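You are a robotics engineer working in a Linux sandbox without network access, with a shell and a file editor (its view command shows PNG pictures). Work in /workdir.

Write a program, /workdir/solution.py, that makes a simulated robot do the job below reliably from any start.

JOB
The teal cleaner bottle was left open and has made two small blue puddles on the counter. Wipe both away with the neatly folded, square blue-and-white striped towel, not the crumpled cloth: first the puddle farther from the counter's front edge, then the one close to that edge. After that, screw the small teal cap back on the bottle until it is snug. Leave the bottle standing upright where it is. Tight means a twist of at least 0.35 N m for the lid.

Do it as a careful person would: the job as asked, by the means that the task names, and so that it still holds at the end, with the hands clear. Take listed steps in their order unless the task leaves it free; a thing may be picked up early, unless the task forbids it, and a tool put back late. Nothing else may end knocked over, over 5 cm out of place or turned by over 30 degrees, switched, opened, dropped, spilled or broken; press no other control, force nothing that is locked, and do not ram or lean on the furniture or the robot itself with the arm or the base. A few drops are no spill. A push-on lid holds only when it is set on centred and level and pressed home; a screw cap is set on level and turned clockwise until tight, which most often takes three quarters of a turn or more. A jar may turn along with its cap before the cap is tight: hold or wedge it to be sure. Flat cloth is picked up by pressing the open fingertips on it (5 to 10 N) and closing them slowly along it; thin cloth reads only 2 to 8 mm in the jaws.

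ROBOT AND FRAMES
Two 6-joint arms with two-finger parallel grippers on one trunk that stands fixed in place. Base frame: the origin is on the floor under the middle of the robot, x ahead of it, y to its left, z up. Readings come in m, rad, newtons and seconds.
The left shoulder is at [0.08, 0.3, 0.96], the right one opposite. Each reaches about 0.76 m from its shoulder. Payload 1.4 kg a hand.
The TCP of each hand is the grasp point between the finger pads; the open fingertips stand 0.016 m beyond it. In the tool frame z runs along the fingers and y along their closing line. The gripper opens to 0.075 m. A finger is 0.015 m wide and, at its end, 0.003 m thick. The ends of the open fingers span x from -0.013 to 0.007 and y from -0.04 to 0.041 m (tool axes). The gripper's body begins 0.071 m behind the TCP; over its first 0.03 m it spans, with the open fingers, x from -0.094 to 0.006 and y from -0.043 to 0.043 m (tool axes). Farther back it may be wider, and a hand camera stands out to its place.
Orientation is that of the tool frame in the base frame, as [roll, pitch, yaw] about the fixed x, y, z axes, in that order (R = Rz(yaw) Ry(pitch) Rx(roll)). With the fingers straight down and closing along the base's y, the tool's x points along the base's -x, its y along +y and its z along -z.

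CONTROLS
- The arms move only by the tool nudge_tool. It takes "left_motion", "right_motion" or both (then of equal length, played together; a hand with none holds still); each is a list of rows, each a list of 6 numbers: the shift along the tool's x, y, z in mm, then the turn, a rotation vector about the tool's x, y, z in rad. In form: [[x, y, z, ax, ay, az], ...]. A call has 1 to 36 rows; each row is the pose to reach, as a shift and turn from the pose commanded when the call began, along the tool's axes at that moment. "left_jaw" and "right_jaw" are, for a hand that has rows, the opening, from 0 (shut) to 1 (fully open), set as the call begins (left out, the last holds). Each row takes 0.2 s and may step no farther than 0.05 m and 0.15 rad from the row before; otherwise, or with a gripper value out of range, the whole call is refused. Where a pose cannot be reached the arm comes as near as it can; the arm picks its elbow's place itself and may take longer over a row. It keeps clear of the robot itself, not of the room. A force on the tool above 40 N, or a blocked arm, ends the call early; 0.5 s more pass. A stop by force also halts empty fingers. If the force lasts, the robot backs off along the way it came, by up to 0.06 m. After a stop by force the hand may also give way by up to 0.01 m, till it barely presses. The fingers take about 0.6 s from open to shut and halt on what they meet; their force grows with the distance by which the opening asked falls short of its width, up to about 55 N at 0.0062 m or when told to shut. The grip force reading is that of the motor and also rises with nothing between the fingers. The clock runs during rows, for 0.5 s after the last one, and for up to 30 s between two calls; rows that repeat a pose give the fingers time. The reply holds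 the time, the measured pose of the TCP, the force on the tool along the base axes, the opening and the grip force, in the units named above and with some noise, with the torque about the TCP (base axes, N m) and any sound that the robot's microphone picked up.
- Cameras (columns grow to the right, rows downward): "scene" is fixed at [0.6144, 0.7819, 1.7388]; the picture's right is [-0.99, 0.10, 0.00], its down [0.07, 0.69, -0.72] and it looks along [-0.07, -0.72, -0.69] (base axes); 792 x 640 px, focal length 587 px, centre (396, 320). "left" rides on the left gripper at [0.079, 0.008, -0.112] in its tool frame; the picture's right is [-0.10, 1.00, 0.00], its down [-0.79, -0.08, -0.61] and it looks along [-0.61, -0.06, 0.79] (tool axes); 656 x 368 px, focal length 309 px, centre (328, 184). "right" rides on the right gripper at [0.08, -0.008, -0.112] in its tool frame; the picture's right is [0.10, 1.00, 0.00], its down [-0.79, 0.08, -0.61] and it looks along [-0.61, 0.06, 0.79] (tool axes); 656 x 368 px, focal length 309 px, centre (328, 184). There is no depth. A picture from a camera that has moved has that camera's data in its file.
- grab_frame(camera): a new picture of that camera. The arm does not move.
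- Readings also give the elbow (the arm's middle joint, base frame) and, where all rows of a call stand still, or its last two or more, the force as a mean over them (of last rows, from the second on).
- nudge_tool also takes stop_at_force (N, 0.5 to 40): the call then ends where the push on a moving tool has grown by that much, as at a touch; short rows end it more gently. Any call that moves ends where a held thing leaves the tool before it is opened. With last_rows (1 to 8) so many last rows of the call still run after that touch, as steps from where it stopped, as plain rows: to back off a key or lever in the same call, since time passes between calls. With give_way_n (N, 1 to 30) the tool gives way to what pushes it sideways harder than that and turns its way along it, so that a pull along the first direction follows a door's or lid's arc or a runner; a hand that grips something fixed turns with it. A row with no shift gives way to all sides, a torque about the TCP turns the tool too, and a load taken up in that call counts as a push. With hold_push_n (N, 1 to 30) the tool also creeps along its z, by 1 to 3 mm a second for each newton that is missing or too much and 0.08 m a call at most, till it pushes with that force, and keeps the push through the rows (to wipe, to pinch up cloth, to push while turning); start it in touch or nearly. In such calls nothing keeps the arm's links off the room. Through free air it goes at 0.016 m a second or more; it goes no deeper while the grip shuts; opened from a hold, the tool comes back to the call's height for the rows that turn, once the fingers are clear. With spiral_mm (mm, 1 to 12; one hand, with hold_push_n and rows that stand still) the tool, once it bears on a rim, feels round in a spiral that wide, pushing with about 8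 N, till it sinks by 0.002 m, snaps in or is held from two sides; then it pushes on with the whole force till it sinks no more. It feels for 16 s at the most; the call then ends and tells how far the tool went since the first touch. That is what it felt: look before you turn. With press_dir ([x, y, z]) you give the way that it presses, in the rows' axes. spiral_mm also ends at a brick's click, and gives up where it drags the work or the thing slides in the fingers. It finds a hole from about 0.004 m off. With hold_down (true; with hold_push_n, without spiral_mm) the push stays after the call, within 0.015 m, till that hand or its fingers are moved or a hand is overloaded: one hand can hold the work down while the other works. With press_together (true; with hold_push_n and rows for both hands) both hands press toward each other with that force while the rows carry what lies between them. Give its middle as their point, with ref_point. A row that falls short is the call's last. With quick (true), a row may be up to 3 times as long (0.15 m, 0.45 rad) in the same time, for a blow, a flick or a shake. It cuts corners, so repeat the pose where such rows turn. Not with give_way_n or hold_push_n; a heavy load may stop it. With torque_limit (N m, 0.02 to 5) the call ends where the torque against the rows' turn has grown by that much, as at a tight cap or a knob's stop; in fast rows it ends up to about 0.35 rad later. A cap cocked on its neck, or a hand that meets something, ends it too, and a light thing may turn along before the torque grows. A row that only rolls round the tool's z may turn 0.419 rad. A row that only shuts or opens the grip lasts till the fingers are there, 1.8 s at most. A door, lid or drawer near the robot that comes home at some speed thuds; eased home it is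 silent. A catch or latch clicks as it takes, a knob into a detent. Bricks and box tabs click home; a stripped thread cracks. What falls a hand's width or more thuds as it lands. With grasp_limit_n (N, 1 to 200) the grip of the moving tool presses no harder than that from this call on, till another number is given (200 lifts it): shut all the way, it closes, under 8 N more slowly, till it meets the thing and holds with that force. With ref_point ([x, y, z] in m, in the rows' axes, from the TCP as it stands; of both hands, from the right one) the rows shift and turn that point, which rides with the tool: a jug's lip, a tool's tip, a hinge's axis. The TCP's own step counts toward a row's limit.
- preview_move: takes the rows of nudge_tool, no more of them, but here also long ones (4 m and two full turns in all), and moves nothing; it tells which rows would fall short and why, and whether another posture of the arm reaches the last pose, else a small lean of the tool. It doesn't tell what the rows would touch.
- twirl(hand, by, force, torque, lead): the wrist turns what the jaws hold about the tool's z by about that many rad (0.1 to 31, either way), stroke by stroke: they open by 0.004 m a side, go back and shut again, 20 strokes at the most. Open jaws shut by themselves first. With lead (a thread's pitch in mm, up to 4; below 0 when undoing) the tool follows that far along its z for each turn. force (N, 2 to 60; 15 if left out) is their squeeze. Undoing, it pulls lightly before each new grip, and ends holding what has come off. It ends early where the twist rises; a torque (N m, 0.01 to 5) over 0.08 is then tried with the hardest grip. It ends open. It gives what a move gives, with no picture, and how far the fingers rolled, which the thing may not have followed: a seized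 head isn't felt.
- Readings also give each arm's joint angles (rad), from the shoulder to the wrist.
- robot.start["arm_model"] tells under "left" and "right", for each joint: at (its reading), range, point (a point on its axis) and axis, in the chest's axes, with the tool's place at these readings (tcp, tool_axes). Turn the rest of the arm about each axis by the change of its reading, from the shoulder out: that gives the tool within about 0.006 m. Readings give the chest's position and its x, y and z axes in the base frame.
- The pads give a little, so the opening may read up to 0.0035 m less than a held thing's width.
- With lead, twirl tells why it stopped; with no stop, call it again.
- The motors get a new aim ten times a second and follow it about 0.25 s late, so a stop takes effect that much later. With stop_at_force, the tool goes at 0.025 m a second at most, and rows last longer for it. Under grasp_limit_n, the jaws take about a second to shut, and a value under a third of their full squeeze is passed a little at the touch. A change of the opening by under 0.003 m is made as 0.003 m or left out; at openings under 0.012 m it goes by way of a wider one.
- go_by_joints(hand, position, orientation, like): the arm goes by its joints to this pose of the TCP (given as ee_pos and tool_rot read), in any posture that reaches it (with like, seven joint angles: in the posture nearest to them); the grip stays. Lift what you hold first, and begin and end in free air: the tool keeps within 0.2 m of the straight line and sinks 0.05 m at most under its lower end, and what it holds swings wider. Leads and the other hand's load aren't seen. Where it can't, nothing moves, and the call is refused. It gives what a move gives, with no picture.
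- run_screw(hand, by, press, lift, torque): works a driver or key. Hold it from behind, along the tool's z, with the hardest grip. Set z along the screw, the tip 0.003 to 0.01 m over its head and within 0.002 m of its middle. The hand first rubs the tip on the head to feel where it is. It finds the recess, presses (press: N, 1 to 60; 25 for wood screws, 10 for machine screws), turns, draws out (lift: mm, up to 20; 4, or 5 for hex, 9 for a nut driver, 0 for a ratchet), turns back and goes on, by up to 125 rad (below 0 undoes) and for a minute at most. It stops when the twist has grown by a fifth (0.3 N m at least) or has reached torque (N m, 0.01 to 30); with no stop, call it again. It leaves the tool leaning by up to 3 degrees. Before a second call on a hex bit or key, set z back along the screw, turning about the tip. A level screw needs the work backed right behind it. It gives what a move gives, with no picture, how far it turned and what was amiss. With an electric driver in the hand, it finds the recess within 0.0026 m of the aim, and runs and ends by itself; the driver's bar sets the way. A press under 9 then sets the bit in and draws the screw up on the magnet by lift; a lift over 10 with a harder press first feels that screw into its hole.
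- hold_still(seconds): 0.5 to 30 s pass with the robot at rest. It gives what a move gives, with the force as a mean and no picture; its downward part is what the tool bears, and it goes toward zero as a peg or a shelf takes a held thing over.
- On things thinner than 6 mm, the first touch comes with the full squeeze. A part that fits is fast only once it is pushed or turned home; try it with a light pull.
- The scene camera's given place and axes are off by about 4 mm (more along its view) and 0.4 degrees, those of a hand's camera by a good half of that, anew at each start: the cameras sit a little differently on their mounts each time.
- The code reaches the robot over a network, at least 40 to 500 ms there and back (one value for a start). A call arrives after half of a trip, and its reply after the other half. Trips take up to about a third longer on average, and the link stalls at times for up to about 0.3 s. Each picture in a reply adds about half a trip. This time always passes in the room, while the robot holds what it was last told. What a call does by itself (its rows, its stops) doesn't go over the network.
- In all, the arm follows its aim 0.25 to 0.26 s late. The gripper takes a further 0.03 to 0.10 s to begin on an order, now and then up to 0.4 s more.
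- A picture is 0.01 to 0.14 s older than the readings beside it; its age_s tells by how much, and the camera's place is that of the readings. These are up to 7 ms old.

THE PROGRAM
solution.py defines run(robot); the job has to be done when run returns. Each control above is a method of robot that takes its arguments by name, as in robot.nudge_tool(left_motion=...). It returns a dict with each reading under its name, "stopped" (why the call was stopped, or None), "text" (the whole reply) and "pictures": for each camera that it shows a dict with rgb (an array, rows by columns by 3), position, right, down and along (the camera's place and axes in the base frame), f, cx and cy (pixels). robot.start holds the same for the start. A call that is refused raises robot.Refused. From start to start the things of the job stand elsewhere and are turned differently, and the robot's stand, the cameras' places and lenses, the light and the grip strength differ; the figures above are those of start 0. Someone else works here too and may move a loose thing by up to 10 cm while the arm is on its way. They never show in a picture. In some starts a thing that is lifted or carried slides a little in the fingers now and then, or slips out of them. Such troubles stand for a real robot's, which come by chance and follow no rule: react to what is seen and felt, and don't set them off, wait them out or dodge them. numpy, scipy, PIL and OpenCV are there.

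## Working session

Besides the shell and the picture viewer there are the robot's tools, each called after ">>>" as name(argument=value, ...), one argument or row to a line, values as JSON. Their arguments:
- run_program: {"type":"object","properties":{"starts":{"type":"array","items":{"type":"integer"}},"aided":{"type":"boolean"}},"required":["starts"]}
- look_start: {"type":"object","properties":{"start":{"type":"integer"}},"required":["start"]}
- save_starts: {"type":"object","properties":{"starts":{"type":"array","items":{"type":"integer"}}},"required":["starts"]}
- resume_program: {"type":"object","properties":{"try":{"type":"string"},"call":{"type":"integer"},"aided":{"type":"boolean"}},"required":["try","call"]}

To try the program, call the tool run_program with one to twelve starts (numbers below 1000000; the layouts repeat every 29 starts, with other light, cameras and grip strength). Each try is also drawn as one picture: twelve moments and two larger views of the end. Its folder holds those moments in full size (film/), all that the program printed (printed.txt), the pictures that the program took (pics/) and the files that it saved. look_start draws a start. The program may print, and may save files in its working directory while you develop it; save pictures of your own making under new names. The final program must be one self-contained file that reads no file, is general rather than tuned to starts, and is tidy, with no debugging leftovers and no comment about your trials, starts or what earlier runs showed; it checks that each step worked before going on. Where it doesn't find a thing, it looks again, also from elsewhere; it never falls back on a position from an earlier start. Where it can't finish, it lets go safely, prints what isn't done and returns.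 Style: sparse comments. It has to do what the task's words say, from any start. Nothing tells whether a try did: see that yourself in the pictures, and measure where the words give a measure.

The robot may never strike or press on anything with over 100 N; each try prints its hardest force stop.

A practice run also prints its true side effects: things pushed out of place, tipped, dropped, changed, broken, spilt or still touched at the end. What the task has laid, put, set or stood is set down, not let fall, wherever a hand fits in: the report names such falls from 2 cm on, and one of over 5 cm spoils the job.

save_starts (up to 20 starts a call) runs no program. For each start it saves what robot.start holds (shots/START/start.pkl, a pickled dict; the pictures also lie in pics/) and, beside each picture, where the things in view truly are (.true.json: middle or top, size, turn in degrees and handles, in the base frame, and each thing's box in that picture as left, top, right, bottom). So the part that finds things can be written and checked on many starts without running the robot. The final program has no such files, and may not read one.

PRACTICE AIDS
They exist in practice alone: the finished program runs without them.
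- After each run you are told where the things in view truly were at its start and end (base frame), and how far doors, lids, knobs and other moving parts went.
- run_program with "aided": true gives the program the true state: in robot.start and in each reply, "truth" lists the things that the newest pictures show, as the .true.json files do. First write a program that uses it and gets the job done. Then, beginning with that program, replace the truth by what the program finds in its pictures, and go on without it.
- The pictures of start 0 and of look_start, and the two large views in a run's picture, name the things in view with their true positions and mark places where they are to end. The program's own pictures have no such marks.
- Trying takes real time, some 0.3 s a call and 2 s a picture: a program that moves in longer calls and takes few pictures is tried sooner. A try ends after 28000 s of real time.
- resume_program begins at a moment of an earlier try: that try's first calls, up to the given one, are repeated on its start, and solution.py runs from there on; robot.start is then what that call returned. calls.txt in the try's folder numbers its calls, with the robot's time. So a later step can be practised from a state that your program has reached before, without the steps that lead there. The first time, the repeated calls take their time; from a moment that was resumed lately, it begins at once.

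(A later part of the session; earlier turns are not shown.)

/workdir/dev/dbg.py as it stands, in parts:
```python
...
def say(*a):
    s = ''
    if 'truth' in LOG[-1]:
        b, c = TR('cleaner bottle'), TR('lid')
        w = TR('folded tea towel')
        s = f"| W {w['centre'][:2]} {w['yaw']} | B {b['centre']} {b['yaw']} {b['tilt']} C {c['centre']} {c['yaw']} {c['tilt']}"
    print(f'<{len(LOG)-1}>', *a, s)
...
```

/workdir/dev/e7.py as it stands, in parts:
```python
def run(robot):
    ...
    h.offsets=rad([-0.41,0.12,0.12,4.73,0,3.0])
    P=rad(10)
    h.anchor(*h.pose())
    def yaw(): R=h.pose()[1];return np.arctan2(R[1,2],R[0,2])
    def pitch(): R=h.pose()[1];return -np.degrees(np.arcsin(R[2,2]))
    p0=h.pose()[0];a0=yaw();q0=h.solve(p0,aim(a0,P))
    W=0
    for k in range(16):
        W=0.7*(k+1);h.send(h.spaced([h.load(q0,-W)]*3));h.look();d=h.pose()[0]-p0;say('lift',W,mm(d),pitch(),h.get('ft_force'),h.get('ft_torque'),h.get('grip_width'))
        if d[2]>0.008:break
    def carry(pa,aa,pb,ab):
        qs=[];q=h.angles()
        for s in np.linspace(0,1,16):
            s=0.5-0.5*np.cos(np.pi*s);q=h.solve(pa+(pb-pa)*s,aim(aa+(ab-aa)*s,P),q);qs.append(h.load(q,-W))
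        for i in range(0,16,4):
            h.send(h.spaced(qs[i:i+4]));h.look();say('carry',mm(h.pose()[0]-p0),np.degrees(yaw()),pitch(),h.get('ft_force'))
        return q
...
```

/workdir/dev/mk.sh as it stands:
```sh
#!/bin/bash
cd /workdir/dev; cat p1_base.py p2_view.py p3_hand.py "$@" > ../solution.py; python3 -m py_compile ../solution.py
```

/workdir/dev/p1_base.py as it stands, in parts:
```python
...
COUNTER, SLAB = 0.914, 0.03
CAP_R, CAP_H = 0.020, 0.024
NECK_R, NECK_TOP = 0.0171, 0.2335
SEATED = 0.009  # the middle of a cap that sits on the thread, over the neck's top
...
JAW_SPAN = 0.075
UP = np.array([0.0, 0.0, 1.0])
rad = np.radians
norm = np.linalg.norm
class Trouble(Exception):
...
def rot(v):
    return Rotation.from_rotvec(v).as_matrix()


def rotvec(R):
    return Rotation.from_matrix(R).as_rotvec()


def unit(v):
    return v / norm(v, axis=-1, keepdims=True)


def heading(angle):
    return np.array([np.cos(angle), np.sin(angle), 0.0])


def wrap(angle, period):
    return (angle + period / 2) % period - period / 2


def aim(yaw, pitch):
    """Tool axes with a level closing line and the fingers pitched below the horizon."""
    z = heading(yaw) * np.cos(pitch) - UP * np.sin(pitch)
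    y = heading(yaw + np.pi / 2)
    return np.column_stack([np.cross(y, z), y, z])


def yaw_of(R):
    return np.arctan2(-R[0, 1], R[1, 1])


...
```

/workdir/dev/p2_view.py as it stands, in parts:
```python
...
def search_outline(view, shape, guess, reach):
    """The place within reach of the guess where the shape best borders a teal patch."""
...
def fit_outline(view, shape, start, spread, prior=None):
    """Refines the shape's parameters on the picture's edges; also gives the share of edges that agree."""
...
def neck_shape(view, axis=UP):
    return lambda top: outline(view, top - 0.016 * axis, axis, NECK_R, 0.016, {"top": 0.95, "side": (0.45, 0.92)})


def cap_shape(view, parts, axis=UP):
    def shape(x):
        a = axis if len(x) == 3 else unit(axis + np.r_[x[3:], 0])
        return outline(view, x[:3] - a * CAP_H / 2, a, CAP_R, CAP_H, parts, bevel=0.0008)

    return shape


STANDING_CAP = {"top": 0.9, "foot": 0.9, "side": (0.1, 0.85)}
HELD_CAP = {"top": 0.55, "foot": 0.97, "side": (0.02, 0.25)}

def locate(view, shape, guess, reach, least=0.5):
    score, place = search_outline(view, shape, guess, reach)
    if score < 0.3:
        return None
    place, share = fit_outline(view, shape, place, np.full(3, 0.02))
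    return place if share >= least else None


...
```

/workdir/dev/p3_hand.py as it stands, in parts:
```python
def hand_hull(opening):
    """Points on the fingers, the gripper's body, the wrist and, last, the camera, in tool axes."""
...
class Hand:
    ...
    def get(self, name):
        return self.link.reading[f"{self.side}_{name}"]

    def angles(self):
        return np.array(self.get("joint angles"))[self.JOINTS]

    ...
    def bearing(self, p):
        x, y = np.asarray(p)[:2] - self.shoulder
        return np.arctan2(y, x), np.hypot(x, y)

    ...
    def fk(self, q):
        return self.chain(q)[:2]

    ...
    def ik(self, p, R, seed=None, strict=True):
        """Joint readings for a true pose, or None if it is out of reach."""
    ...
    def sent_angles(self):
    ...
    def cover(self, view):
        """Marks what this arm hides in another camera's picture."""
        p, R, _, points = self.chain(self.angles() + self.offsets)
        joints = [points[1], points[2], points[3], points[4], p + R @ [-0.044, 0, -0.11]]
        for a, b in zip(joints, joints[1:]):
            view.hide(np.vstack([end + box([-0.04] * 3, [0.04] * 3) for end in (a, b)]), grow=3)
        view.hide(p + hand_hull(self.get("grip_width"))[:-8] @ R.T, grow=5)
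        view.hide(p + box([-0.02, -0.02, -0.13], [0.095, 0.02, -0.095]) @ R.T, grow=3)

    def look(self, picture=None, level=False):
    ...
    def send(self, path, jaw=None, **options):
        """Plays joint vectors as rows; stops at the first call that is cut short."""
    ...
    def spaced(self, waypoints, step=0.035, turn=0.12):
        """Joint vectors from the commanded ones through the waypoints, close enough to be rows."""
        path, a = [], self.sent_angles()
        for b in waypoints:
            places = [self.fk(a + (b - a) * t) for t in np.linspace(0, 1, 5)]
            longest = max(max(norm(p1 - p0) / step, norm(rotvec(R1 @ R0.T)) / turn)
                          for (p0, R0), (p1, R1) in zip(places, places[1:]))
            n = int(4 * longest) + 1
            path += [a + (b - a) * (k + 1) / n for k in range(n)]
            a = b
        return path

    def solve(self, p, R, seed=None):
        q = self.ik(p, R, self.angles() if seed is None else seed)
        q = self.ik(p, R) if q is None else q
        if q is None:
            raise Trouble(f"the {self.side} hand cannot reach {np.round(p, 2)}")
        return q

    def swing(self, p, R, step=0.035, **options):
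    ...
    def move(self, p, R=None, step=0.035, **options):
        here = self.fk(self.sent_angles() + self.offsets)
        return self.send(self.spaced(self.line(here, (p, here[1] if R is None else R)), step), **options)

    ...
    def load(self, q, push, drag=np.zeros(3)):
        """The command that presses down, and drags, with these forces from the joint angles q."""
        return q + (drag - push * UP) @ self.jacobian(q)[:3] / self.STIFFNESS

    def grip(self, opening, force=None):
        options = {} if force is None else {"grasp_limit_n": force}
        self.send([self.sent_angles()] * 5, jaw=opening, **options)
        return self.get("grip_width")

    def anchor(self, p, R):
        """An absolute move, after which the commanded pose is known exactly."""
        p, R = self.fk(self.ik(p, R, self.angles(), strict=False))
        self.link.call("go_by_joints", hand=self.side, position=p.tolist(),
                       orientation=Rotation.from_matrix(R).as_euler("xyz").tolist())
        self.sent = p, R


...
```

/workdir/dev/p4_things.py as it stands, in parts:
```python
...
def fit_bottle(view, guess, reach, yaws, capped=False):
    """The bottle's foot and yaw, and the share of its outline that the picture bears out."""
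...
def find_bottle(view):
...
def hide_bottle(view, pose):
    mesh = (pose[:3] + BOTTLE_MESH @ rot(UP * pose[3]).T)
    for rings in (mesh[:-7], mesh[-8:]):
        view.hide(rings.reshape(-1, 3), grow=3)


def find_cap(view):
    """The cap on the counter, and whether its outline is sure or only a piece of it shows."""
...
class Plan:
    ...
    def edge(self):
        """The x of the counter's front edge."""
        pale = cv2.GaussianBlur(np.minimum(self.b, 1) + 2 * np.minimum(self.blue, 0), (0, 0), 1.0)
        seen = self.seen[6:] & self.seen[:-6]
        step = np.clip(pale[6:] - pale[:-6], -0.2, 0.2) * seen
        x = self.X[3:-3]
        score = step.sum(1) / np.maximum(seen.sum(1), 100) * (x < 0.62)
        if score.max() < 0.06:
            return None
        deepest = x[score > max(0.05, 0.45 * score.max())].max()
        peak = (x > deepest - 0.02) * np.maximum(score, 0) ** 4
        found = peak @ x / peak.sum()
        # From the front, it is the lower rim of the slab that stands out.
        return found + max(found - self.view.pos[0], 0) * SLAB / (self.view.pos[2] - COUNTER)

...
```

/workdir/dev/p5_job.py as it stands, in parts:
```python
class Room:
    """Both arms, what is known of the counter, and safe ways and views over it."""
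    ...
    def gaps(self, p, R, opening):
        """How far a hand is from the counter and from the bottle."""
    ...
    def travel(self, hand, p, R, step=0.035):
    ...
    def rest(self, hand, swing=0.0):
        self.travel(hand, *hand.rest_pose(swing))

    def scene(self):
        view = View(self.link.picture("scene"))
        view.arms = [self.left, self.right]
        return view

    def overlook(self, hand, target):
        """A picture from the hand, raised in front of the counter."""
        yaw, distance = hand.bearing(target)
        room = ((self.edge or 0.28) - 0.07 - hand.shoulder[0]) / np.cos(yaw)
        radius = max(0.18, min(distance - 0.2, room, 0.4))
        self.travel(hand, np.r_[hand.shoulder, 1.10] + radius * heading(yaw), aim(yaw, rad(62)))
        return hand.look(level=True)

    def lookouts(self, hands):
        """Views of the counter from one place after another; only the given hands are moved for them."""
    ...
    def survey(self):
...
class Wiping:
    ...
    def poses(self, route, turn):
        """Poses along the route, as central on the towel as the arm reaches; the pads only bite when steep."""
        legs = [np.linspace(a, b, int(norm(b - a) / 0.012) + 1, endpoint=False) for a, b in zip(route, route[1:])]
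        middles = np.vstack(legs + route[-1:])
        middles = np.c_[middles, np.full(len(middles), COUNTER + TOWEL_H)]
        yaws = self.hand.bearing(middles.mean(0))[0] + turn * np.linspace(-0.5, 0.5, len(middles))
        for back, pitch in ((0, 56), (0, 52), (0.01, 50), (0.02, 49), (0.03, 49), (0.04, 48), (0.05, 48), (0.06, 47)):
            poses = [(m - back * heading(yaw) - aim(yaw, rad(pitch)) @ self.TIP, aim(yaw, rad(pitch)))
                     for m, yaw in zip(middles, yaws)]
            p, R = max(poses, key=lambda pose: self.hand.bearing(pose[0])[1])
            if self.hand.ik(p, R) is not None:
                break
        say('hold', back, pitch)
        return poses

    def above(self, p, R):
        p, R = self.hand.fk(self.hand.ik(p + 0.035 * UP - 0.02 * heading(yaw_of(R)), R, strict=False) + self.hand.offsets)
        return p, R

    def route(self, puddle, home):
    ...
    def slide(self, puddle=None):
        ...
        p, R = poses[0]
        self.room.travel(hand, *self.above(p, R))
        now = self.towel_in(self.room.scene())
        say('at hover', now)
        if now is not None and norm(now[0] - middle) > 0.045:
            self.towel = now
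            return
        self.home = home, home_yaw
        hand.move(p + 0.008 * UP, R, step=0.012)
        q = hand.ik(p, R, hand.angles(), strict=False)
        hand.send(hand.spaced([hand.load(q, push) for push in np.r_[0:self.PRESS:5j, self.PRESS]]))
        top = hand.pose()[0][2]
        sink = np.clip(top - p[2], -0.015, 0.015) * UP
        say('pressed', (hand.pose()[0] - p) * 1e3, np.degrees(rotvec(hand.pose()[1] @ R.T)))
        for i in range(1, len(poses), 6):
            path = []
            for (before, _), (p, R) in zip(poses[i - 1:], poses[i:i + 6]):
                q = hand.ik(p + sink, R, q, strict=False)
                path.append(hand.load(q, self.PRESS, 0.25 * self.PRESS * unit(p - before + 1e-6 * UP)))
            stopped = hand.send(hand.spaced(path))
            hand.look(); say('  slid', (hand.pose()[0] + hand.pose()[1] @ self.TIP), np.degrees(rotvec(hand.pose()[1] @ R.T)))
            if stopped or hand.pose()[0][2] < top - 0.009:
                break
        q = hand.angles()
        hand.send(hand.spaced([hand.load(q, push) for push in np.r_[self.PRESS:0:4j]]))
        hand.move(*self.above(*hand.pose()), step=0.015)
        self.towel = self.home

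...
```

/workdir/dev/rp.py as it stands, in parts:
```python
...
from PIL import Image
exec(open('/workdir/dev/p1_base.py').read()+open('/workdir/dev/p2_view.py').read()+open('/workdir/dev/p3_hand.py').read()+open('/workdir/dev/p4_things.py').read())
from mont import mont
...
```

```bash
cd /workdir/dev; python3 - <<'E'
s=open('p3_hand.py').read()
s=s.replace('''            longest = max(max(norm(p1 - p0) / step, norm(rotvec(R1 @ R0.T)) / turn)
                          for (p0, R0), (p1, R1) in zip(places, places[1:]))
            n = int(4 * longest) + 1
''','''            longest = max(max(norm(p1 - p0) / step, norm(rotvec(R1 @ R0.T)) / turn)
                          for (p0, R0), (p1, R1) in zip(places, places[1:]))
            n = int(max(4 * longest, abs(b[2] - a[2]) / (3.5 * step))) + 1
''')
s=s.replace('''    def solve(self, p, R, seed=None):
        q = self.ik(p, R, self.angles() if seed is None else seed)
        q = self.ik(p, R) if q is None else q
        if q is None:
            raise Trouble(f"the {self.side} hand cannot reach {np.round(p, 2)}")
        return q
''','''    def reaches(self, p, R, bend=0.3):
        q = self.ik(p, R)
        return q is not None and q[2] >= bend

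    def solve(self, p, R, seed=None):
        """Joint readings for a pose, or for one close to it."""
        q = self.ik(p, R, self.angles() if seed is None else seed)
        q = self.ik(p, R, strict=False) if q is None else q
        if norm(self.fk(q + self.offsets)[0] - p) > 0.025:
            raise Trouble(f"the {self.side} hand cannot reach {np.round(p, 2)}")
        return q
''')
s=s.replace("p, R = self.fk(self.ik(p, R, self.angles(), strict=False))","p, R = self.fk(self.solve(p, R))")
open('p3_hand.py','w').write(s)
s=open('p2_view.py').read()
s=s.replace('HELD_CAP = {','SCREWED_CAP = {"top": 0.9, "side": (0.1, 0.85)}\nHELD_CAP = {')
open('p2_view.py','w').write(s)
s=open('p4_things.py').read()
s=s.replace("found = peak @ x / peak.sum()","found = peak @ x / peak.sum() - 0.008  # the rounded rim is shaded")
open('p4_things.py','w').write(s)
s=open('p5_job.py').read()
s=s.replace('''    def above(self, p, R):
        p, R = self.hand.fk(self.hand.ik(p + 0.035 * UP - 0.02 * heading(yaw_of(R)), R, strict=False) + self.hand.offsets)
        return p, R
''','''    @staticmethod
    def above(p, R):
        return p + 0.035 * UP - 0.025 * heading(yaw_of(R)), R
''')
s=s.replace("if self.hand.ik(p, R) is not None:\n                break","if self.hand.reaches(p, R, bend=0.4):\n                break")
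s=s.replace("hand.move(p + 0.008 * UP, R, step=0.012)\n        q = hand.ik(p, R, hand.angles(), strict=False)","hand.move(p + 0.005 * UP, R, step=0.012)\n        q = hand.solve(p, R)")
s=s.replace("stopped = hand.send(hand.spaced(path))\n            hand.look(); say('  slid', (hand.pose()[0] + hand.pose()[1] @ self.TIP), np.degrees(rotvec(hand.pose()[1] @ R.T)))\n","stopped = hand.send(hand.spaced(path, step=0.016))\n")
s=s.replace("""            if stopped or hand.pose()[0][2] < top - 0.009:
                break
        q = hand.angles()
""","""            if stopped or hand.pose()[0][2] < top - 0.009:
                q = hand.angles()
                break
""")
open('p5_job.py','w').write(s)
E
cat > p6_cap.py <<'E'
class Capping:
    """The right hand, nearly level, sets the cap on and turns it about the upright; the left holds the bottle."""

    LEVEL = rad(11)
    GRIPPED = np.array([-0.003, 0.0, -0.004])  # the cap's middle in a fresh grip, in tool axes
    WEIGHT = 2.1

    def __init__(self, room):
        self.room, self.hand, self.holder = room, room.right, room.left
        self.held, self.slant = self.GRIPPED, np.eye(3)
        self.spot = self.top = self.home = None
        self.yaw = 0.0
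        self.on = self.tight = self.holding = False

    @staticmethod
    def has_cap(hand):
        return 0.032 < hand.get("grip_width") < 0.044

    def cap_in(self, view):
        bottle = find_bottle(view)
        if bottle is not None:
            self.room.bottle = bottle
        hide_bottle(view, self.room.bottle)
        return find_cap(view)[0]

    def grasps(self, cap, hands, pitches, yaws):
        """Reachable grasps, the one with most room beside the bottle and under the camera first."""
        found = []
        for hand, pitch, yaw, opening in itertools.product(hands, pitches, yaws, (0.066, 0.053)):
            R = aim(yaw, pitch)
            p = cap - R @ self.GRIPPED
            camera = p + hand_hull(opening)[-8:] @ R.T
            under = np.maximum(self.room.edge - camera[:, 0], camera[:, 2] - COUNTER).min()
            beside = min(self.room.gaps(p + up * UP, R, opening)[1] for up in (0, 0.06))
            if under > -0.002 and beside > 0.001 and hand.reaches(p, R) and hand.reaches(p + 0.03 * UP, R):
                score = min(beside, 0.015) + 0.6 * min(under, 0.018) + 0.1 * opening - 0.003 * abs(yaw)
                found.append((score, hand, yaw, pitch, opening))
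        return [grasp[1:] for grasp in sorted(found, key=lambda grasp: -grasp[0])]

    def grasp_for(self, cap, level):
        grasps = self.grasps(cap, [self.hand], [self.LEVEL], rad(np.arange(-30, 31, 6))) if level else []
        grasps = grasps or self.grasps(cap, [self.hand, self.holder], rad([55, 46, 39]), rad(np.arange(-70, 71, 10)))
        if not grasps:
            raise Trouble("the cap cannot be reached")
        return grasps[0]

    def close_look(self, cap, hand, yaw, back, up, pitch):
        p, R = cap - back * heading(yaw) + up * UP, aim(yaw, pitch)
        while self.room.gaps(p, R, hand.get("grip_width"))[1] < (0.03 if back > 0.05 else 0.008):
            p = p + 0.005 * unit((cap - self.room.bottle[:3]) * [1, 1, 0])
        self.room.travel(hand, p, R)
        view = hand.look(level=True)
        if back > 0.05:
            bottle, share = fit_bottle(view, self.room.bottle[:3], 0.03, [self.room.bottle[3]])
            say('bottle from hand', bottle, share)
            if share > 0.35:
                self.room.bottle = bottle
        place = locate(view, cap_shape(view, STANDING_CAP), cap, 0.035 if back > 0.05 else 0.02)
        say('close look', place)
        return None if place is None else np.r_[place[:2], (place[2] + 2 * (COUNTER + CAP_H / 2)) / 3]

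    def take(self, cap, level):
        """Picks the cap off the counter; gives the hand and its pitch, or None if the cap was not where it seemed."""
        hand, yaw, pitch, opening = self.grasp_for(cap, level)
        hand.grip(opening)
        cap = self.close_look(cap, hand, yaw, 0.11, 0.11, max(pitch, rad(45)))
        if cap is None:
            return None
        other, yaw, pitch, opening = self.grasp_for(cap, level)
        say('grasp', other.side, np.degrees([yaw, pitch]), opening)
        if other is not hand:
            self.room.rest(hand)
            hand = other
        hand.grip(opening)
        cap = self.close_look(cap, hand, yaw, 0.04, 0.07, max(pitch, rad(33)))
        if cap is None:
            return None
        R = aim(yaw, pitch)
        p = cap - R @ self.GRIPPED - 0.003 * heading(yaw)
        hand.move(p + 0.04 * UP, R, step=0.02)
        hand.settle(p + 0.035 * UP, R, flat=0.002, upright=0.01, tries=2)
        hand.move(p + 0.004 * UP, R, step=0.01)
        hand.settle(p, R, flat=0.0015, upright=0.002, tries=5)
        say('at cap', (hand.pose()[0] - p) * 1e3)
        if hand.pose()[0][2] < p[2] + 0.008:
            hand.grip(0.0, 25)
        self.spot = p, R
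        say('gripped', hand.get('grip_width'))
        if not self.has_cap(hand):
            hand.grip(opening)
        hand.move(p + 0.05 * UP - 0.005 * heading(yaw), R, step=0.012)
        return hand, pitch

    def lay_down(self, hand, p, R):
        self.room.travel(hand, p + 0.04 * UP, R, step=0.025)
        hand.move(p + 0.004 * UP, R, step=0.01)
        hand.settle(p - 0.002 * UP, R, flat=0.004, upright=0.002, tries=3)
        hand.grip(0.055)
        hand.move(p + 0.06 * UP, R, step=0.015)

    def bring_forward(self, hand, pitch):
        """Sets the cap down by the edge, where the camera under a level hand hangs clear of the counter."""
        sites = [np.array([self.room.edge + 0.06, y, COUNTER + CAP_H / 2]) for y in np.arange(-0.4, 0.06, 0.02)]
        sites = [site for site in sites if norm(site[:2] - self.room.bottle[:2]) > 0.15
                 and hand.reaches(site, aim(hand.bearing(site)[0], pitch), bend=0.6)]
        if not sites:
            raise Trouble("there is no room for the cap by the edge")
        site = min(sites, key=lambda site: norm(site - hand.pose()[0]))
        R = aim(hand.bearing(site)[0], pitch)
        self.lay_down(hand, np.r_[(site - R @ self.GRIPPED)[:2], self.spot[0][2]], R)

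    def fetch(self):
        level = True
        for _ in range(5):
            for hand in (self.holder, self.hand):
                self.room.rest(hand)
            for view in self.room.lookouts((self.holder, self.hand)):
                cap = self.cap_in(view)
                say('cap', cap, self.room.bottle)
                taken = cap is not None and self.take(cap, level)
                if taken:
                    break
            else:
                raise Trouble("the cap was not found")
            hand, pitch = taken
            if self.has_cap(hand) and pitch == self.LEVEL:
                self.held, self.slant = self.GRIPPED, np.eye(3)
                return
            level = self.has_cap(hand) or not level
            if self.has_cap(hand):
                self.bring_forward(hand, pitch)
        raise Trouble("the cap could not be picked up")

    def pose(self, centre, yaw):
        R = aim(yaw, self.LEVEL) @ self.slant
        return centre - R @ self.held, R

    def centre(self):
        p, R = self.hand.pose()
        return p + R @ self.held

    def settle(self, centre, yaw, **options):
        return self.hand.settle(centre, self.pose(centre, yaw)[1], self.held, **options)

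    def headings(self, top):
        """The lowest and highest heading from which the hand can work the cap."""
        radial = self.hand.bearing(top)[0]
        yaws = [yaw for yaw in radial + rad(np.arange(-44, 45, 4))
                if self.hand.reaches(*self.pose(top + 0.025 * UP, yaw), bend=0.5)]
        if not yaws:
            raise Trouble("the bottle's top is out of reach")
        return yaws[0], yaws[-1]

    def sight(self, neck, reach, level=False):
        """Measures the cap in the fingers and the neck's top in one picture, so that their errors cancel."""
        if not self.has_cap(self.hand):
            raise Trouble("the cap slipped out of the fingers")
        view = self.hand.look(level=level)
        neck = locate(view, neck_shape(view), neck, reach)
        view.hidden[:] = 0
        p, R = self.hand.pose()
        shape = cap_shape(view, HELD_CAP)
        place = search_outline(view, shape, self.centre(), 0.015)[1]
        fit, share = fit_outline(view, shape, np.r_[place, 0, 0], np.array([0.02, 0.02, 0.02, 0.15, 0.15]))
        if share > 0.45:
            self.held = R.T @ (fit[:3] - p)
            lean = np.cross(R.T @ unit(UP + np.r_[fit[3:], 0]), self.pose(p, 0.0)[1].T @ UP)
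            if norm(lean) > rad(4):
                self.slant = self.slant @ rot(lean)
        say('sight', neck, 'held', self.held * 1e3, np.degrees(fit[3:]), round(share, 2), None if neck is None else (fit[:3] - neck) * 1e3)
        return neck

    def lower(self, neck, target):
        """Lets the cap down over the neck; False if it comes to rest on the rim."""
        for _ in range(16):
            centre = self.centre()
            height = centre[2] - neck[2]
            p, R = self.hand.fk(self.hand.sent_angles() + self.hand.offsets)
            say('  lower', (centre - target) * 1e3, round((centre - p - R @ self.held)[2] * 1e3))
            if height < SEATED + 0.006:
                return True
            if (centre - p - R @ self.held)[2] > 0.026:
                return False
            self.hand.shift(np.r_[(target - centre)[:2] * (height > 0.0265), -0.004], rows=3)
        return False

    def seat(self):
        neck = self.room.bottle[:3] + NECK_TOP * UP
        radial = self.hand.bearing(neck)[0]
        self.room.travel(self.hand, *self.pose(neck + 0.04 * UP - 0.11 * heading(radial), radial), step=0.03)
        self.room.bottle = self.bottle_pose() 
        neck = self.sight(self.room.bottle[:3] + NECK_TOP * UP, 0.04, level=True)
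        if neck is None:
            raise Trouble("the bottle's neck was not found")
        self.yaw = self.headings(neck)[1]
        for yaw in (radial, self.yaw):
            self.hand.move(*self.pose(neck + 0.05 * UP, yaw), step=0.025)
        for depth, side in ((0, 0), (0, 0), (2, 0), (-2, 0), (0, 2), (0, -2), (4, 0), (-4, 0)):
            for _ in range(3):
                self.settle(neck + 0.038 * UP, self.yaw, flat=0.002, upright=0.004, tries=4)
                seen = self.sight(neck, 0.02)
                if seen is None:
                    raise Trouble("the bottle's neck was lost from view")
                moved, neck = norm(seen - neck), seen
                if moved < 0.004:
                    break
            target = neck + 0.001 * rot(UP * self.yaw) @ [depth, side, 0]
            self.settle(target + 0.034 * UP, self.yaw, flat=0.0007, upright=0.004, tries=5)
            if self.lower(neck, target):
                self.top, self.on = np.r_[self.centre()[:2], neck[2] + SEATED], True
                if self.home is None:
                    self.home = self.room.bottle, self.top
                return
            self.hand.move(*self.pose(neck + 0.042 * UP, self.yaw), step=0.012)
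        raise Trouble("the cap would not go over the neck")

    def bottle_pose(self, turn=0.0, spread=0.3):
        """The bottle's foot and yaw; of the two yaws that look alike, the one nearer to what is expected."""
        expected = self.room.bottle[3] + turn
        best = (None, 0.0)
        for source in (self.room.scene, lambda: self.room.overlook(self.holder, self.room.bottle)):
            view = source()
            fit = fit_bottle(view, self.room.bottle[:3], 0.035, expected + np.arange(-spread, spread + 0.01, 0.3), self.on)
            if fit[1] < 0.3 and not self.on:
                fit = find_bottle(view), 0.4
            say('bottle', fit[0], None if fit[0] is None else np.degrees(fit[0][3]), fit[1])
            if fit[0] is not None and fit[1] > best[1]:
                best = fit
            if best[1] > 0.55:
                break
        if best[1] < 0.3:
            raise Trouble("the bottle was lost from view")
        return np.r_[best[0][:3], expected + wrap(best[0][3] - expected, np.pi)]

    def twist(self, yaw, push=0.0):
        """Swings the hand about the bottle's axis to this heading."""
        path, q = [], None
        for step in np.linspace(self.yaw, yaw, int(abs(yaw - self.yaw) / 0.09) + 2):
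            q = self.hand.solve(*self.pose(self.top, step), q)
            path.append(self.hand.load(q, push))
        self.yaw = yaw
        return self.hand.send(self.hand.spaced(path))

    def release(self):
        self.yaw = yaw_of(self.hand.pose()[1] @ self.slant.T)
        self.twist(self.yaw)
        self.hand.grip(0.068)
        self.held, self.slant = self.GRIPPED, np.eye(3)

    def regrip(self, yaw):
        if self.has_cap(self.hand):
            self.release()
        self.twist(yaw)
        view = self.hand.look()
        top = locate(view, cap_shape(view, SCREWED_CAP), self.top, 0.015, least=0.2)
        say('regrip', top, self.top)
        if top is not None and abs(top[2] - self.top[2]) < 0.008:
            self.top = top
        self.settle(self.top, yaw, flat=0.0015, upright=0.002, tries=5)
        self.hand.grip(0.0, 45)
        if not self.has_cap(self.hand):
            raise Trouble("the fingers missed the cap on the bottle")

    def hold_pose(self, foot, yaw, back=0.015, up=0.0, pitch=LEVEL):
        return np.r_[foot[:2], COUNTER + 0.1 + up] - back * heading(yaw), aim(yaw, pitch)

    def hold_site(self, bottle):
        """The nearest pose of the bottle in which the left hand can take it by its narrow side."""
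        for shift in np.arange(0, 0.35, 0.01):
            foot = bottle[:3] - shift * heading(self.holder.bearing(bottle)[0])
            foot[0] = max(foot[0], min(bottle[0], self.room.edge + 0.08))
            yaws = self.holder.bearing(foot)[0] + rad(np.arange(-24, 9, 4))
            yaws = [yaw for yaw in yaws if self.holder.reaches(*self.hold_pose(foot, yaw), bend=0.55)]
            if len(yaws) > 2:
                middle = (yaws[0] + yaws[-1]) / 2
                off = wrap(bottle[3] - middle, np.pi)
                room = (yaws[-1] - yaws[0]) / 2
                return np.r_[foot, bottle[3] - off + np.clip(off, -room, room)]
        raise Trouble("the left hand cannot get at the bottle")

    def carry(self, top, turn):
        """Lifts the bottle just clear of the counter by its cap and sets it down with its top there, turned."""
        hand, start, yaw = self.hand, self.top, self.yaw
        q = hand.solve(*self.pose(start + 0.008 * UP, yaw))
        before, floor = hand.look(), self.centre()[2]
        for lift in np.arange(1.5, 5.2, 0.6):
            hand.send(hand.spaced([hand.load(q, -lift)] * 3))
            if self.centre()[2] > floor + 0.007:
                break
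        after = hand.look()
        say('lifted', lift, (self.centre()[2] - floor) * 1e3, (before.teal ^ after.teal).sum() / before.teal.sum())
        n = int(max(norm(top - start) / 0.02, abs(turn) / 0.18)) + 1
        raised = 0.012
        for k in range(n):
            path = []
            for share in (k + np.arange(1, 4) / 3) / n:
                q = hand.solve(*self.pose(start + (top - start) * share + raised * UP, yaw + turn * share), q)
                path.append(hand.load(q, -self.WEIGHT))
            self.top, self.yaw = start + (top - start) * share, yaw + turn * share
            if hand.send(hand.spaced(path)) or not self.has_cap(hand):
                raise Trouble("the bottle slipped while it was moved")
            raised += 0.5 * (floor + 0.011 - self.centre()[2])
            hand.look(); say('  carry', (self.centre()[2] - floor) * 1e3, raised * 1e3)
        q = hand.solve(*self.pose(top, self.yaw), q)
        hand.send(hand.spaced([hand.load(q, push) for push in np.linspace(-self.WEIGHT, 1.5, 10)], step=0.01))
        self.room.bottle = self.room.bottle + np.r_[(top - start)[:2], 0, turn]

    def move_bottle(self, top, turn):
        for _ in range(3):
            (low, high), (end_low, end_high) = self.headings(self.top), self.headings(top)
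            part = np.clip(turn, end_low - high, end_high - low)
            first, last = max(low, end_low - part), min(high, end_high - part)
            if not (self.has_cap(self.hand) and first - 0.05 < self.yaw < last + 0.05):
                self.regrip((first + last) / 2)
            self.carry(top, part)
            turn -= part
            if abs(turn) < rad(4):
                return

    def holdable(self):
        off = self.hold_site(self.room.bottle) - self.room.bottle
        return norm(off[:2]) < 0.015 and abs(off[3]) < rad(6)

    def run_down(self):
        """Turns the cap one-handed until the bottle can be held as it stands or hangs safely on the thread."""
        engaged = 0.0
        for stroke in range(6):
            if self.holdable() or engaged > rad(80):
                return
            low, high = self.headings(self.top)
            if stroke:
                self.regrip(high)
            sweep, yaw = self.yaw - low, self.room.bottle[3]
            self.twist(low, push=3.5)
            self.twist(low)
            self.room.bottle = self.bottle_pose(-sweep / 2, 0.9)
            engaged += sweep + self.room.bottle[3] - yaw
            say('engaged', np.degrees([sweep, engaged]), (self.centre() - self.top) * 1e3)

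    def hold(self):
        holder, bottle = self.holder, self.room.bottle
        radial = holder.bearing(bottle)[0]
        yaw = radial + np.clip(wrap(bottle[3] - radial, np.pi), rad(-26), rad(10))
        holder.grip(JAW_SPAN)
        seen = False
        for back, up, pitch in ((0.22, 0.06, 25), (0.16, 0.03, 14)):
            self.room.travel(holder, *self.hold_pose(bottle, yaw, back, up, rad(pitch)))
            fit, share = fit_bottle(holder.look(level=True), bottle[:3], 0.035, [bottle[3]], capped=True)
            say('left sees', fit, share)
            if share > 0.3:
                bottle, seen = np.r_[fit[:3], bottle[3]], True
        if not seen:
            raise Trouble("the left hand does not see the bottle")
        p, R = self.hold_pose(bottle, yaw, 0.085)
        holder.move(p, R, step=0.02)
        holder.settle(p, R, flat=0.0015, upright=0.006, tries=4)
        self.holding = True
        holder.shift(0.07 * heading(yaw), rows=8)
        width = holder.grip(0.0, 25)
        say('left grip', width, (holder.pose()[0] - self.hold_pose(bottle, yaw)[0]) * 1e3)
        if not 0.052 < width < 0.066:
            raise Trouble("the left hand did not get hold of the bottle")
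        return yaw

    def unhold(self):
        if self.holding:
            self.holder.grip(JAW_SPAN)
            yaw = yaw_of(self.holder.pose()[1])
            self.holder.shift(-0.11 * heading(yaw) + 0.015 * UP, rows=9)
            self.room.bottle[3] += wrap(yaw - self.room.bottle[3], np.pi)
            self.holding = False

    def tighten(self, held_from):
        for stroke in range(12):
            low, high = self.headings(self.top)
            low = max(low, held_from + rad(42))
            if stroke:
                self.regrip(high)
            twists = np.zeros(2)
            while self.yaw > low + 0.03:
                self.twist(max(low, self.yaw - (0.15 if twists[0] < 0.28 else 0.05)), push=2.0)
                twists = np.array([self.hand.get("ft_torque")[2], -self.holder.get("ft_torque")[2]])
                self.hand.look(); say('  twist', round(np.degrees(self.yaw)), twists, round(np.degrees(yaw_of(self.hand.pose()[1]) - self.yaw), 1))
                if twists[0] > 0.7 and twists[1] > 0.45 or twists[0] > 0.95:
                    self.tight = True
                    self.yaw = yaw_of(self.hand.pose()[1] @ self.slant.T)
                    self.twist(self.yaw)
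                    return
        raise Trouble("the cap did not get tight")

    def screw(self):
        self.run_down()
        if not self.holdable():
            way = self.hold_site(self.room.bottle) - self.room.bottle
            say('site', way[:2], np.degrees(way[3]))
            self.move_bottle(self.top + np.r_[way[:2], 0], way[3])
        high = self.headings(self.top)[1]
        if self.yaw < high - 0.1:
            self.regrip(high)
        self.tighten(self.hold())
        self.unhold()

    def put_back(self):
        bottle, top = self.home
        turn = bottle[3] - self.room.bottle[3]
        say('back', (top - self.top) * 1e3, np.degrees(turn))
        if norm((top - self.top)[:2]) > 0.012 or abs(turn) > rad(10):
            self.move_bottle(np.r_[top[:2], self.top[2]], turn)

    def withdraw(self):
        self.release()
        self.hand.shift(-0.09 * heading(self.yaw), rows=7)


E
cat > e10.py <<'E'
def run(robot):
    room=Room(robot);room.survey();say('edge',room.edge,room.bottle)
    c=Capping(room);c.fetch();c.seat();c.screw();c.put_back();c.withdraw()
    room.rest(room.left);room.rest(room.right);room.scene();say('end')
E
./mk.sh p4_things.py p5_job.py p6_cap.py e10.py dbg.py
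```

```text
(no output)
```

>>> run_program(
  starts=[12],
  aided=true,
)

```text
start 12: the program crashed; ended at 324 s after 192 calls; force stops 0; side effects: floor cleaner/cap is still touched; folded tea towel was laid on the spill, not wiped over it; picture: runs/017_start12/film.png
truly, at the start (base frame, m): folded tea towel middle [0.68, 0.3, 0.922], turned -90.0 degrees; cleaner bottle middle [0.627, -0.282, 1.038], turned 148.0 degrees; lid middle [0.55, -0.08, 0.926], turned -90.0 degrees; utensil drawer middle [0.688, 0.228, 0.727], slid to 0.0 (shut 0.0, open 0.42); towel drawer middle [0.687, -0.44, 0.725], slid to 0.0 (shut 0.0, open 0.42); dish cloth middle [0.702, 0.532, 0.927], its own corners [[0.622, 0.569, 0.915], [0.635, 0.51, 0.916], [0.769, 0.43, 0.915], [0.778, 0.639, 0.915]], 53% lying open
truly, at the end (base frame, m): folded tea towel middle [0.68, 0.3, 0.922], turned -90.0 degrees; cleaner bottle middle [0.596, -0.257, 1.039], turned 121.0 degrees; lid middle [0.594, -0.255, 1.156], turned -169.0 degrees; mug middle [0.805, -0.38, 0.961], turned -120.0 degrees; side plate middle [0.86, -0.04, 0.924], turned -90.0 degrees; cereal bowl middle [0.91, -0.235, 0.948], turned -90.0 degrees; teacup middle [0.885, -0.525, 0.945], turned 50.0 degrees
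truly, parts that move: utensil drawer slides from 0 (shut) to 420 (open) mm: 0 at the start, 0 to 0 on the way, 0 at the end; towel drawer slides from 0 (shut) to 420 (open) mm: 0 at the start, 0 to 0 on the way, 0 at the end
.0 1
<160>   carry 2.503025693793237 16.24848715310333 | W [0.68, 0.3] -90.0 | B [0.619, -0.27, 1.039] 86.0 2 C [0.622, -0.269, 1.156] 148.0 2
<162>   carry 2.7836958737221806 20.35663921624219 | W [0.68, 0.3] -90.0 | B [0.612, -0.266, 1.039] 95.0 3 C [0.617, -0.264, 1.156] 157.0 3
<164>   carry 3.2216870337549164 24.24579569936468 | W [0.68, 0.3] -90.0 | B [0.605, -0.261, 1.039] 104.0 4 C [0.612, -0.259, 1.156] 166.0 4
<166>   carry 3.4712250522073163 28.010183173260973 | W [0.68, 0.3] -90.0 | B [0.599, -0.256, 1.039] 112.0 4 C [0.607, -0.254, 1.156] 174.0 4
<168>   carry 5.470729213657766 30.77481856643204 | W [0.68, 0.3] -90.0 | B [0.593, -0.252, 1.041] 121.0 5 C [0.602, -0.251, 1.158] -177.0 5
<170>   carry 9.885323456140682 31.332156838361644 | W [0.68, 0.3] -90.0 | B [0.59, -0.249, 1.046] 129.0 4 C [0.598, -0.247, 1.163] -169.0 4
<175> regrip [ 0.5835 -0.2583  1.1572] [ 0.5885 -0.2575  1.1586] | W [0.68, 0.3] -90.0 | B [0.592, -0.251, 1.038] 130.0 0 C [0.592, -0.251, 1.155] -168.0 0
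<184> left sees [ 0.6031 -0.2488  0.916   2.2159] 0.5081967213114754 | W [0.68, 0.3] -90.0 | B [0.591, -0.251, 1.038] 130.0 0 C [0.591, -0.251, 1.155] -168.0 0
<186> left sees [ 0.6021 -0.2471  0.9156  2.2299] 0.48333333333333334 | W [0.68, 0.3] -90.0 | B [0.591, -0.251, 1.038] 130.0 0 C [0.591, -0.251, 1.155] -168.0 0
  <191> STOP stopped in row 8 (left hand): the arm was blocked (hand on something outside); the commanded pose is now the measured one
  <192> STOP stopped in row 4 (left hand): the held thing left the tool; the commanded pose is now the measured one
<192> left grip 0.0104 [-24.3256  37.7529 -57.8452] | W [0.68, 0.3] -90.0 | B [0.596, -0.257, 1.039] 121.0 1 C [0.594, -0.255, 1.156] -169.0 1
Traceback (most recent call last):
  File "solution.py", line 1343, in run
    try: _run(Spy(robot))
         ~~~~^^^^^^^^^^^^
  File "solution.py", line 1311, in run
    c=Capping(room);c.fetch();c.seat();c.screw();c.put_back();c.withdraw()
                                       ~~~~~~~^^
  File "solution.py", line 1294, in screw
    self.tighten(self.hold())
                 ~~~~~~~~~^^
  File "solution.py", line 1256, in hold
    raise Trouble("the left hand did not get hold of the bottle")
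<run_path>.Trouble: the left hand did not get hold of the bottle
```

```bash
cd /workdir/dev; cat > pr.sh <<'E'
#!/bin/bash
# pr.sh run [grep-v]
for f in /workdir/runs/$1*/printed.txt; do echo "== $f"; sed -E 's/\| W [^|]*//; s/ +/ /g; s/np.float64//g; s/array//g' $f | grep -vE "${2:-^$}" | cut -c1-${3:-190}; done
E
chmod +x pr.sh; ./pr.sh 017
```

```text
== /workdir/runs/017_start12/printed.txt
<6> edge 0.44100272837880106 [ 0.6186 -0.2737 0.9196 2.5541] | B [0.627, -0.282, 1.038] 148.0 0 C [0.55, -0.08, 0.926] -90.0 0
<9> cap [ 0.5369 -0.0635 0.926 ] [ 0.6186 -0.2738 0.9197 2.5578] | B [0.627, -0.282, 1.038] 148.0 0 C [0.55, -0.08, 0.926] -90.0 0
<12> bottle from hand [ 0.6212 -0.289 0.9186 2.5345] 0.5833333333333334 | B [0.627, -0.282, 1.038] 148.0 0 C [0.55, -0.08, 0.926] -90.0 0
<12> close look [ 0.5517 -0.0858 0.9261] | B [0.627, -0.282, 1.038] 148.0 0 C [0.55, -0.08, 0.926] -90.0 0
<12> grasp right [ 0. 55.] 0.066 | B [0.627, -0.282, 1.038] 148.0 0 C [0.55, -0.08, 0.926] -90.0 0
<15> close look [ 0.5487 -0.0882 0.9253] | B [0.627, -0.282, 1.038] 148.0 0 C [0.55, -0.08, 0.926] -90.0 0
<23> at cap [0.7185 0.4978 9.2743] | B [0.627, -0.282, 1.038] 148.0 0 C [0.55, -0.08, 0.926] -90.0 0
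<23> gripped 0.0658 | B [0.627, -0.282, 1.038] 148.0 0 C [0.55, -0.08, 0.926] -90.0 0
<28> cap [ 0.5369 -0.0635 0.926 ] [ 0.6199 -0.2743 0.921 2.5593] | B [0.627, -0.282, 1.038] 148.0 0 C [0.55, -0.08, 0.926] -90.0 0
<31> bottle from hand [ 0.6217 -0.2891 0.917 2.5431] 0.5333333333333333 | B [0.627, -0.282, 1.038] 148.0 0 C [0.55, -0.08, 0.926] -90.0 0
<31> close look [ 0.5509 -0.0857 0.9243] | B [0.627, -0.282, 1.038] 148.0 0 C [0.55, -0.08, 0.926] -90.0 0
<31> grasp right [ 0. 55.] 0.066 | B [0.627, -0.282, 1.038] 148.0 0 C [0.55, -0.08, 0.926] -90.0 0
<34> close look [ 0.5487 -0.0878 0.9256] | B [0.627, -0.282, 1.038] 148.0 0 C [0.55, -0.08, 0.926] -90.0 0
<42> at cap [0.5717 0.6011 9.2874] | B [0.627, -0.282, 1.038] 148.0 0 C [0.55, -0.08, 0.926] -90.0 0
<42> gripped 0.0658 | B [0.627, -0.282, 1.038] 148.0 0 C [0.55, -0.08, 0.926] -90.0 0
<47> cap [ 0.5369 -0.0635 0.926 ] [ 0.6197 -0.2742 0.9207 2.5718] | B [0.627, -0.282, 1.038] 148.0 0 C [0.55, -0.08, 0.926] -90.0 0
<50> bottle from hand [ 0.6206 -0.2914 0.9174 2.4878] 0.6721311475409836 | B [0.627, -0.282, 1.038] 148.0 0 C [0.55, -0.08, 0.926] -90.0 0
<50> close look [ 0.5511 -0.0863 0.9256] | B [0.627, -0.282, 1.038] 148.0 0 C [0.55, -0.08, 0.926] -90.0 0
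<50> grasp right [ 0. 55.] 0.066 | B [0.627, -0.282, 1.038] 148.0 0 C [0.55, -0.08, 0.926] -90.0 0
<53> close look [ 0.5488 -0.0884 0.925 ] | B [0.627, -0.282, 1.038] 148.0 0 C [0.55, -0.08, 0.926] -90.0 0
<61> at cap [0.3359 0.1763 8.7766] | B [0.627, -0.282, 1.038] 148.0 0 C [0.55, -0.08, 0.926] -90.0 0
<61> gripped 0.0658 | B [0.627, -0.282, 1.038] 148.0 0 C [0.55, -0.08, 0.926] -90.0 0
<66> cap [ 0.5369 -0.0635 0.926 ] [ 0.6172 -0.2729 0.9178 2.5442] | B [0.627, -0.282, 1.038] 148.0 0 C [0.55, -0.08, 0.926] -90.0 0
<69> bottle from hand [ 0.6196 -0.2902 0.9159 2.5069] 0.5254237288135594 | B [0.627, -0.282, 1.038] 148.0 0 C [0.55, -0.08, 0.926] -90.0 0
<69> close look [ 0.5496 -0.0859 0.9234] | B [0.627, -0.282, 1.038] 148.0 0 C [0.55, -0.08, 0.926] -90.0 0
<69> grasp right [ 0. 55.] 0.066 | B [0.627, -0.282, 1.038] 148.0 0 C [0.55, -0.08, 0.926] -90.0 0
<72> close look [ 0.5469 -0.0875 0.9239] | B [0.627, -0.282, 1.038] 148.0 0 C [0.55, -0.08, 0.926] -90.0 0
<80> at cap [0.3109 0.6786 8.5046] | B [0.627, -0.282, 1.038] 148.0 0 C [0.55, -0.08, 0.926] -90.0 0
<80> gripped 0.066 | B [0.627, -0.282, 1.038] 148.0 0 C [0.55, -0.08, 0.926] -90.0 0
<85> cap [ 0.5369 -0.0635 0.926 ] [ 0.6192 -0.2739 0.92 2.5535] | B [0.627, -0.282, 1.038] 148.0 0 C [0.55, -0.08, 0.926] -90.0 0
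<88> bottle from hand [ 0.62 -0.2903 0.9151 2.551 ] 0.65 | B [0.627, -0.282, 1.038] 148.0 0 C [0.55, -0.08, 0.926] -90.0 0
<88> close look [ 0.5488 -0.0856 0.9236] | B [0.627, -0.282, 1.038] 148.0 0 C [0.55, -0.08, 0.926] -90.0 0
<88> grasp right [ 0. 11.] 0.066 | B [0.627, -0.282, 1.038] 148.0 0 C [0.55, -0.08, 0.926] -90.0 0
<91> close look [ 0.5478 -0.0885 0.9259] | B [0.627, -0.282, 1.038] 148.0 0 C [0.55, -0.08, 0.926] -90.0 0
<96> at cap [-0.2198 -0.1215 1.9883] | B [0.627, -0.282, 1.038] 148.0 0 C [0.55, -0.08, 0.926] -90.0 0
<97> gripped 0.0382 | B [0.627, -0.282, 1.038] 148.0 0 C [0.55, -0.081, 0.926] -90.0 0
<100> bottle [ 0.6189 -0.2739 0.9198 2.5732] 147.43325637729853 0.7727272727272727 | B [0.627, -0.282, 1.038] 148.0 0 C [0.516, -0.283, 1.178] -89.0 2
<101> sight [ 0.6223 -0.2911 1.1505] held [-3.1453 0.1664 -6.272 ] [-0.2822 -0.0065] 0.96 [-112.2703 -0.8043 30.4629] | B [0.627, -0.282, 1.038] 148.0 0 C [0.516, -0.283, 1.178] -89.0 2
<107> sight [ 0.6164 -0.2911 1.15 ] held [-2.6375 0.861 -6.9964] [-0.8073 -1.3272] 1.0 [ 4.8274 -0.0818 34.772 ] | B [0.627, -0.282, 1.038] 148.0 0 C [0.63, -0.283, 1.182] -46.0 1
<109> sight [ 0.6174 -0.2907 1.1502] held [-2.4686 0.8105 -7.2188] [-1.3509 -1.3023] 0.97 [-0.9979 -0.1478 41.4373] | B [0.627, -0.282, 1.038] 148.0 0 C [0.626, -0.282, 1.189] -46.0 1
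<114> lower [ 0.9365 -0.5458 32.8526] 2 | B [0.627, -0.282, 1.038] 148.0 0 C [0.628, -0.283, 1.181] -45.0 1
<115> lower [ 2.7458 -0.3407 26.4259] -1 | B [0.627, -0.282, 1.038] 148.0 0 C [0.63, -0.283, 1.174] -45.0 1
<116> lower [ 2.8304 -0.2576 26.2713] 3 | B [0.627, -0.282, 1.038] 148.0 0 C [0.63, -0.283, 1.174] -45.0 1
<117> lower [ 2.6124 0.024 26.4101] 7 | B [0.627, -0.282, 1.038] 148.0 0 C [0.629, -0.283, 1.175] -45.0 2
<118> lower [ 2.3852 0.0902 26.0671] 11 | B [0.627, -0.282, 1.038] 148.0 0 C [0.629, -0.283, 1.175] -45.0 3
<119> lower [ 2.2271 0.1251 25.9435] 15 | B [0.627, -0.282, 1.038] 148.0 0 C [0.629, -0.283, 1.175] -45.0 3
<120> lower [ 2.2349 0.2601 26.024 ] 19 | B [0.627, -0.282, 1.038] 148.0 0 C [0.629, -0.282, 1.175] -45.0 4
<121> lower [ 2.1138 0.6538 26.1631] 23 | B [0.627, -0.282, 1.038] 148.0 0 C [0.629, -0.282, 1.176] -45.0 5
<122> lower [ 1.9002 0.506 26.0506] 27 | B [0.627, -0.282, 1.038] 148.0 0 C [0.629, -0.282, 1.176] -45.0 6
<126> sight [ 0.6174 -0.2903 1.1497] held [-2.6136 0.8722 -7.1551] [-1.2066 -1.242 ] 1.0 [ 0.9825 -0.5934 36.9596] | B [0.627, -0.282, 1.038] 148.0 0 C [0.627, -0.283, 1.184] -45.0 1
<130> lower [-0.5951 -0.0775 32.6051] -9 | B [0.627, -0.282, 1.038] 148.0 0 C [0.626, -0.283, 1.179] -45.0 1
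<131> lower [-0.9006 0.4313 30.3002] -7 | B [0.627, -0.282, 1.038] 148.0 0 C [0.626, -0.283, 1.177] -45.0 2
<132> lower [ 0.1995 0.2076 27.6965] -6 | B [0.627, -0.282, 1.038] 148.0 0 C [0.627, -0.283, 1.175] -45.0 2
<133> lower [-0.0414 -0.0816 27.1578] -2 | B [0.627, -0.282, 1.038] 148.0 0 C [0.627, -0.283, 1.174] -45.0 1
<134> lower [-0.0885 -0.8081 26.8925] 2 | B [0.627, -0.282, 1.038] 148.0 0 C [0.626, -0.283, 1.174] -45.0 1
<135> lower [-0.1327 0.4006 26.774 ] 6 | B [0.627, -0.282, 1.038] 148.0 0 C [0.626, -0.283, 1.174] -45.0 1
<136> lower [-0.261 0.1723 26.5026] 9 | B [0.627, -0.282, 1.038] 148.0 0 C [0.626, -0.283, 1.174] -45.0 2
<137> lower [-1.1669 0.4819 16.7515] 4 | B [0.627, -0.282, 1.038] 148.0 0 C [0.626, -0.283, 1.164] -45.0 1
<138> lower [-1.1712 -0.0854 9.3396] 0 | B [0.626, -0.283, 1.038] 148.0 0 C [0.626, -0.283, 1.157] -45.0 0
<141> bottle [ 0.6105 -0.2678 0.91 2.024 ] 115.96587032940528 0.6923076923076923 | B [0.624, -0.279, 1.038] 117.0 0 C [0.625, -0.28, 1.156] -133.0 0
<141> engaged [87.9146 56.4473] [ 0.8124 2.167 -1.0336] | B [0.624, -0.279, 1.038] 117.0 0 C [0.625, -0.28, 1.156] -133.0 0
<145> regrip [ 0.6164 -0.2863 1.1586] [ 0.6162 -0.2904 1.1587] | B [0.624, -0.279, 1.038] 118.0 0 C [0.624, -0.279, 1.156] -133.0 0
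<150> bottle [ 0.6098 -0.2665 0.913 1.2961] 74.25995683327704 0.7419354838709677 | B [0.622, -0.277, 1.038] 78.0 0 C [0.622, -0.277, 1.156] 140.0 0
<150> engaged [ 88. 102.7413] [-1.7117 -0.0664 0.1253] | B [0.622, -0.277, 1.038] 78.0 0 C [0.622, -0.277, 1.156] 140.0 0
<150> site [-0.0279 0.0287] 51.87306800787182 | B [0.622, -0.277, 1.038] 78.0 0 C [0.622, -0.277, 1.156] 140.0 0
<158> lifted 4.5 8.123351310738158 0.12242638011647937 | B [0.625, -0.277, 1.044] 78.0 1 C [0.626, -0.276, 1.161] 140.0 1
<160> carry 2.503025693793237 16.24848715310333 | B [0.619, -0.27, 1.039] 86.0 2 C [0.622, -0.269, 1.156] 148.0 2
<162> carry 2.7836958737221806 20.35663921624219 | B [0.612, -0.266, 1.039] 95.0 3 C [0.617, -0.264, 1.156] 157.0 3
<164> carry 3.2216870337549164 24.24579569936468 | B [0.605, -0.261, 1.039] 104.0 4 C [0.612, -0.259, 1.156] 166.0 4
<166> carry 3.4712250522073163 28.010183173260973 | B [0.599, -0.256, 1.039] 112.0 4 C [0.607, -0.254, 1.156] 174.0 4
<168> carry 5.470729213657766 30.77481856643204 | B [0.593, -0.252, 1.041] 121.0 5 C [0.602, -0.251, 1.158] -177.0 5
<170> carry 9.885323456140682 31.332156838361644 | B [0.59, -0.249, 1.046] 129.0 4 C [0.598, -0.247, 1.163] -169.0 4
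<175> regrip [ 0.5835 -0.2583 1.1572] [ 0.5885 -0.2575 1.1586] | B [0.592, -0.251, 1.038] 130.0 0 C [0.592, -0.251, 1.155] -168.0 0
<184> left sees [ 0.6031 -0.2488 0.916 2.2159] 0.5081967213114754 | B [0.591, -0.251, 1.038] 130.0 0 C [0.591, -0.251, 1.155] -168.0 0
<186> left sees [ 0.6021 -0.2471 0.9156 2.2299] 0.48333333333333334 | B [0.591, -0.251, 1.038] 130.0 0 C [0.591, -0.251, 1.155] -168.0 0
 <191> STOP stopped in row 8 (left hand): the arm was blocked (hand on something outside); the commanded pose is now the measured one
 <192> STOP stopped in row 4 (left hand): the held thing left the tool; the commanded pose is now the measured one
<192> left grip 0.0104 [-24.3256 37.7529 -57.8452] | B [0.596, -0.257, 1.039] 121.0 1 C [0.594, -0.255, 1.156] -169.0 1
Traceback (most recent call last):
 File "solution.py", line 1343, in run
 try: _run(Spy(robot))
 ~~~~^^^^^^^^^^^^
 File "solution.py", line 1311, in run
 c=Capping(room);c.fetch();c.seat();c.screw();c.put_back();c.withdraw()
 ~~~~~~~^^
 File "solution.py", line 1294, in screw
 self.tighten(self.hold())
 ~~~~~~~~~^^
 File "solution.py", line 1256, in hold
 raise Trouble("the left hand did not get hold of the bottle")
<run_path>.Trouble: the left hand did not get hold of the bottle
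```

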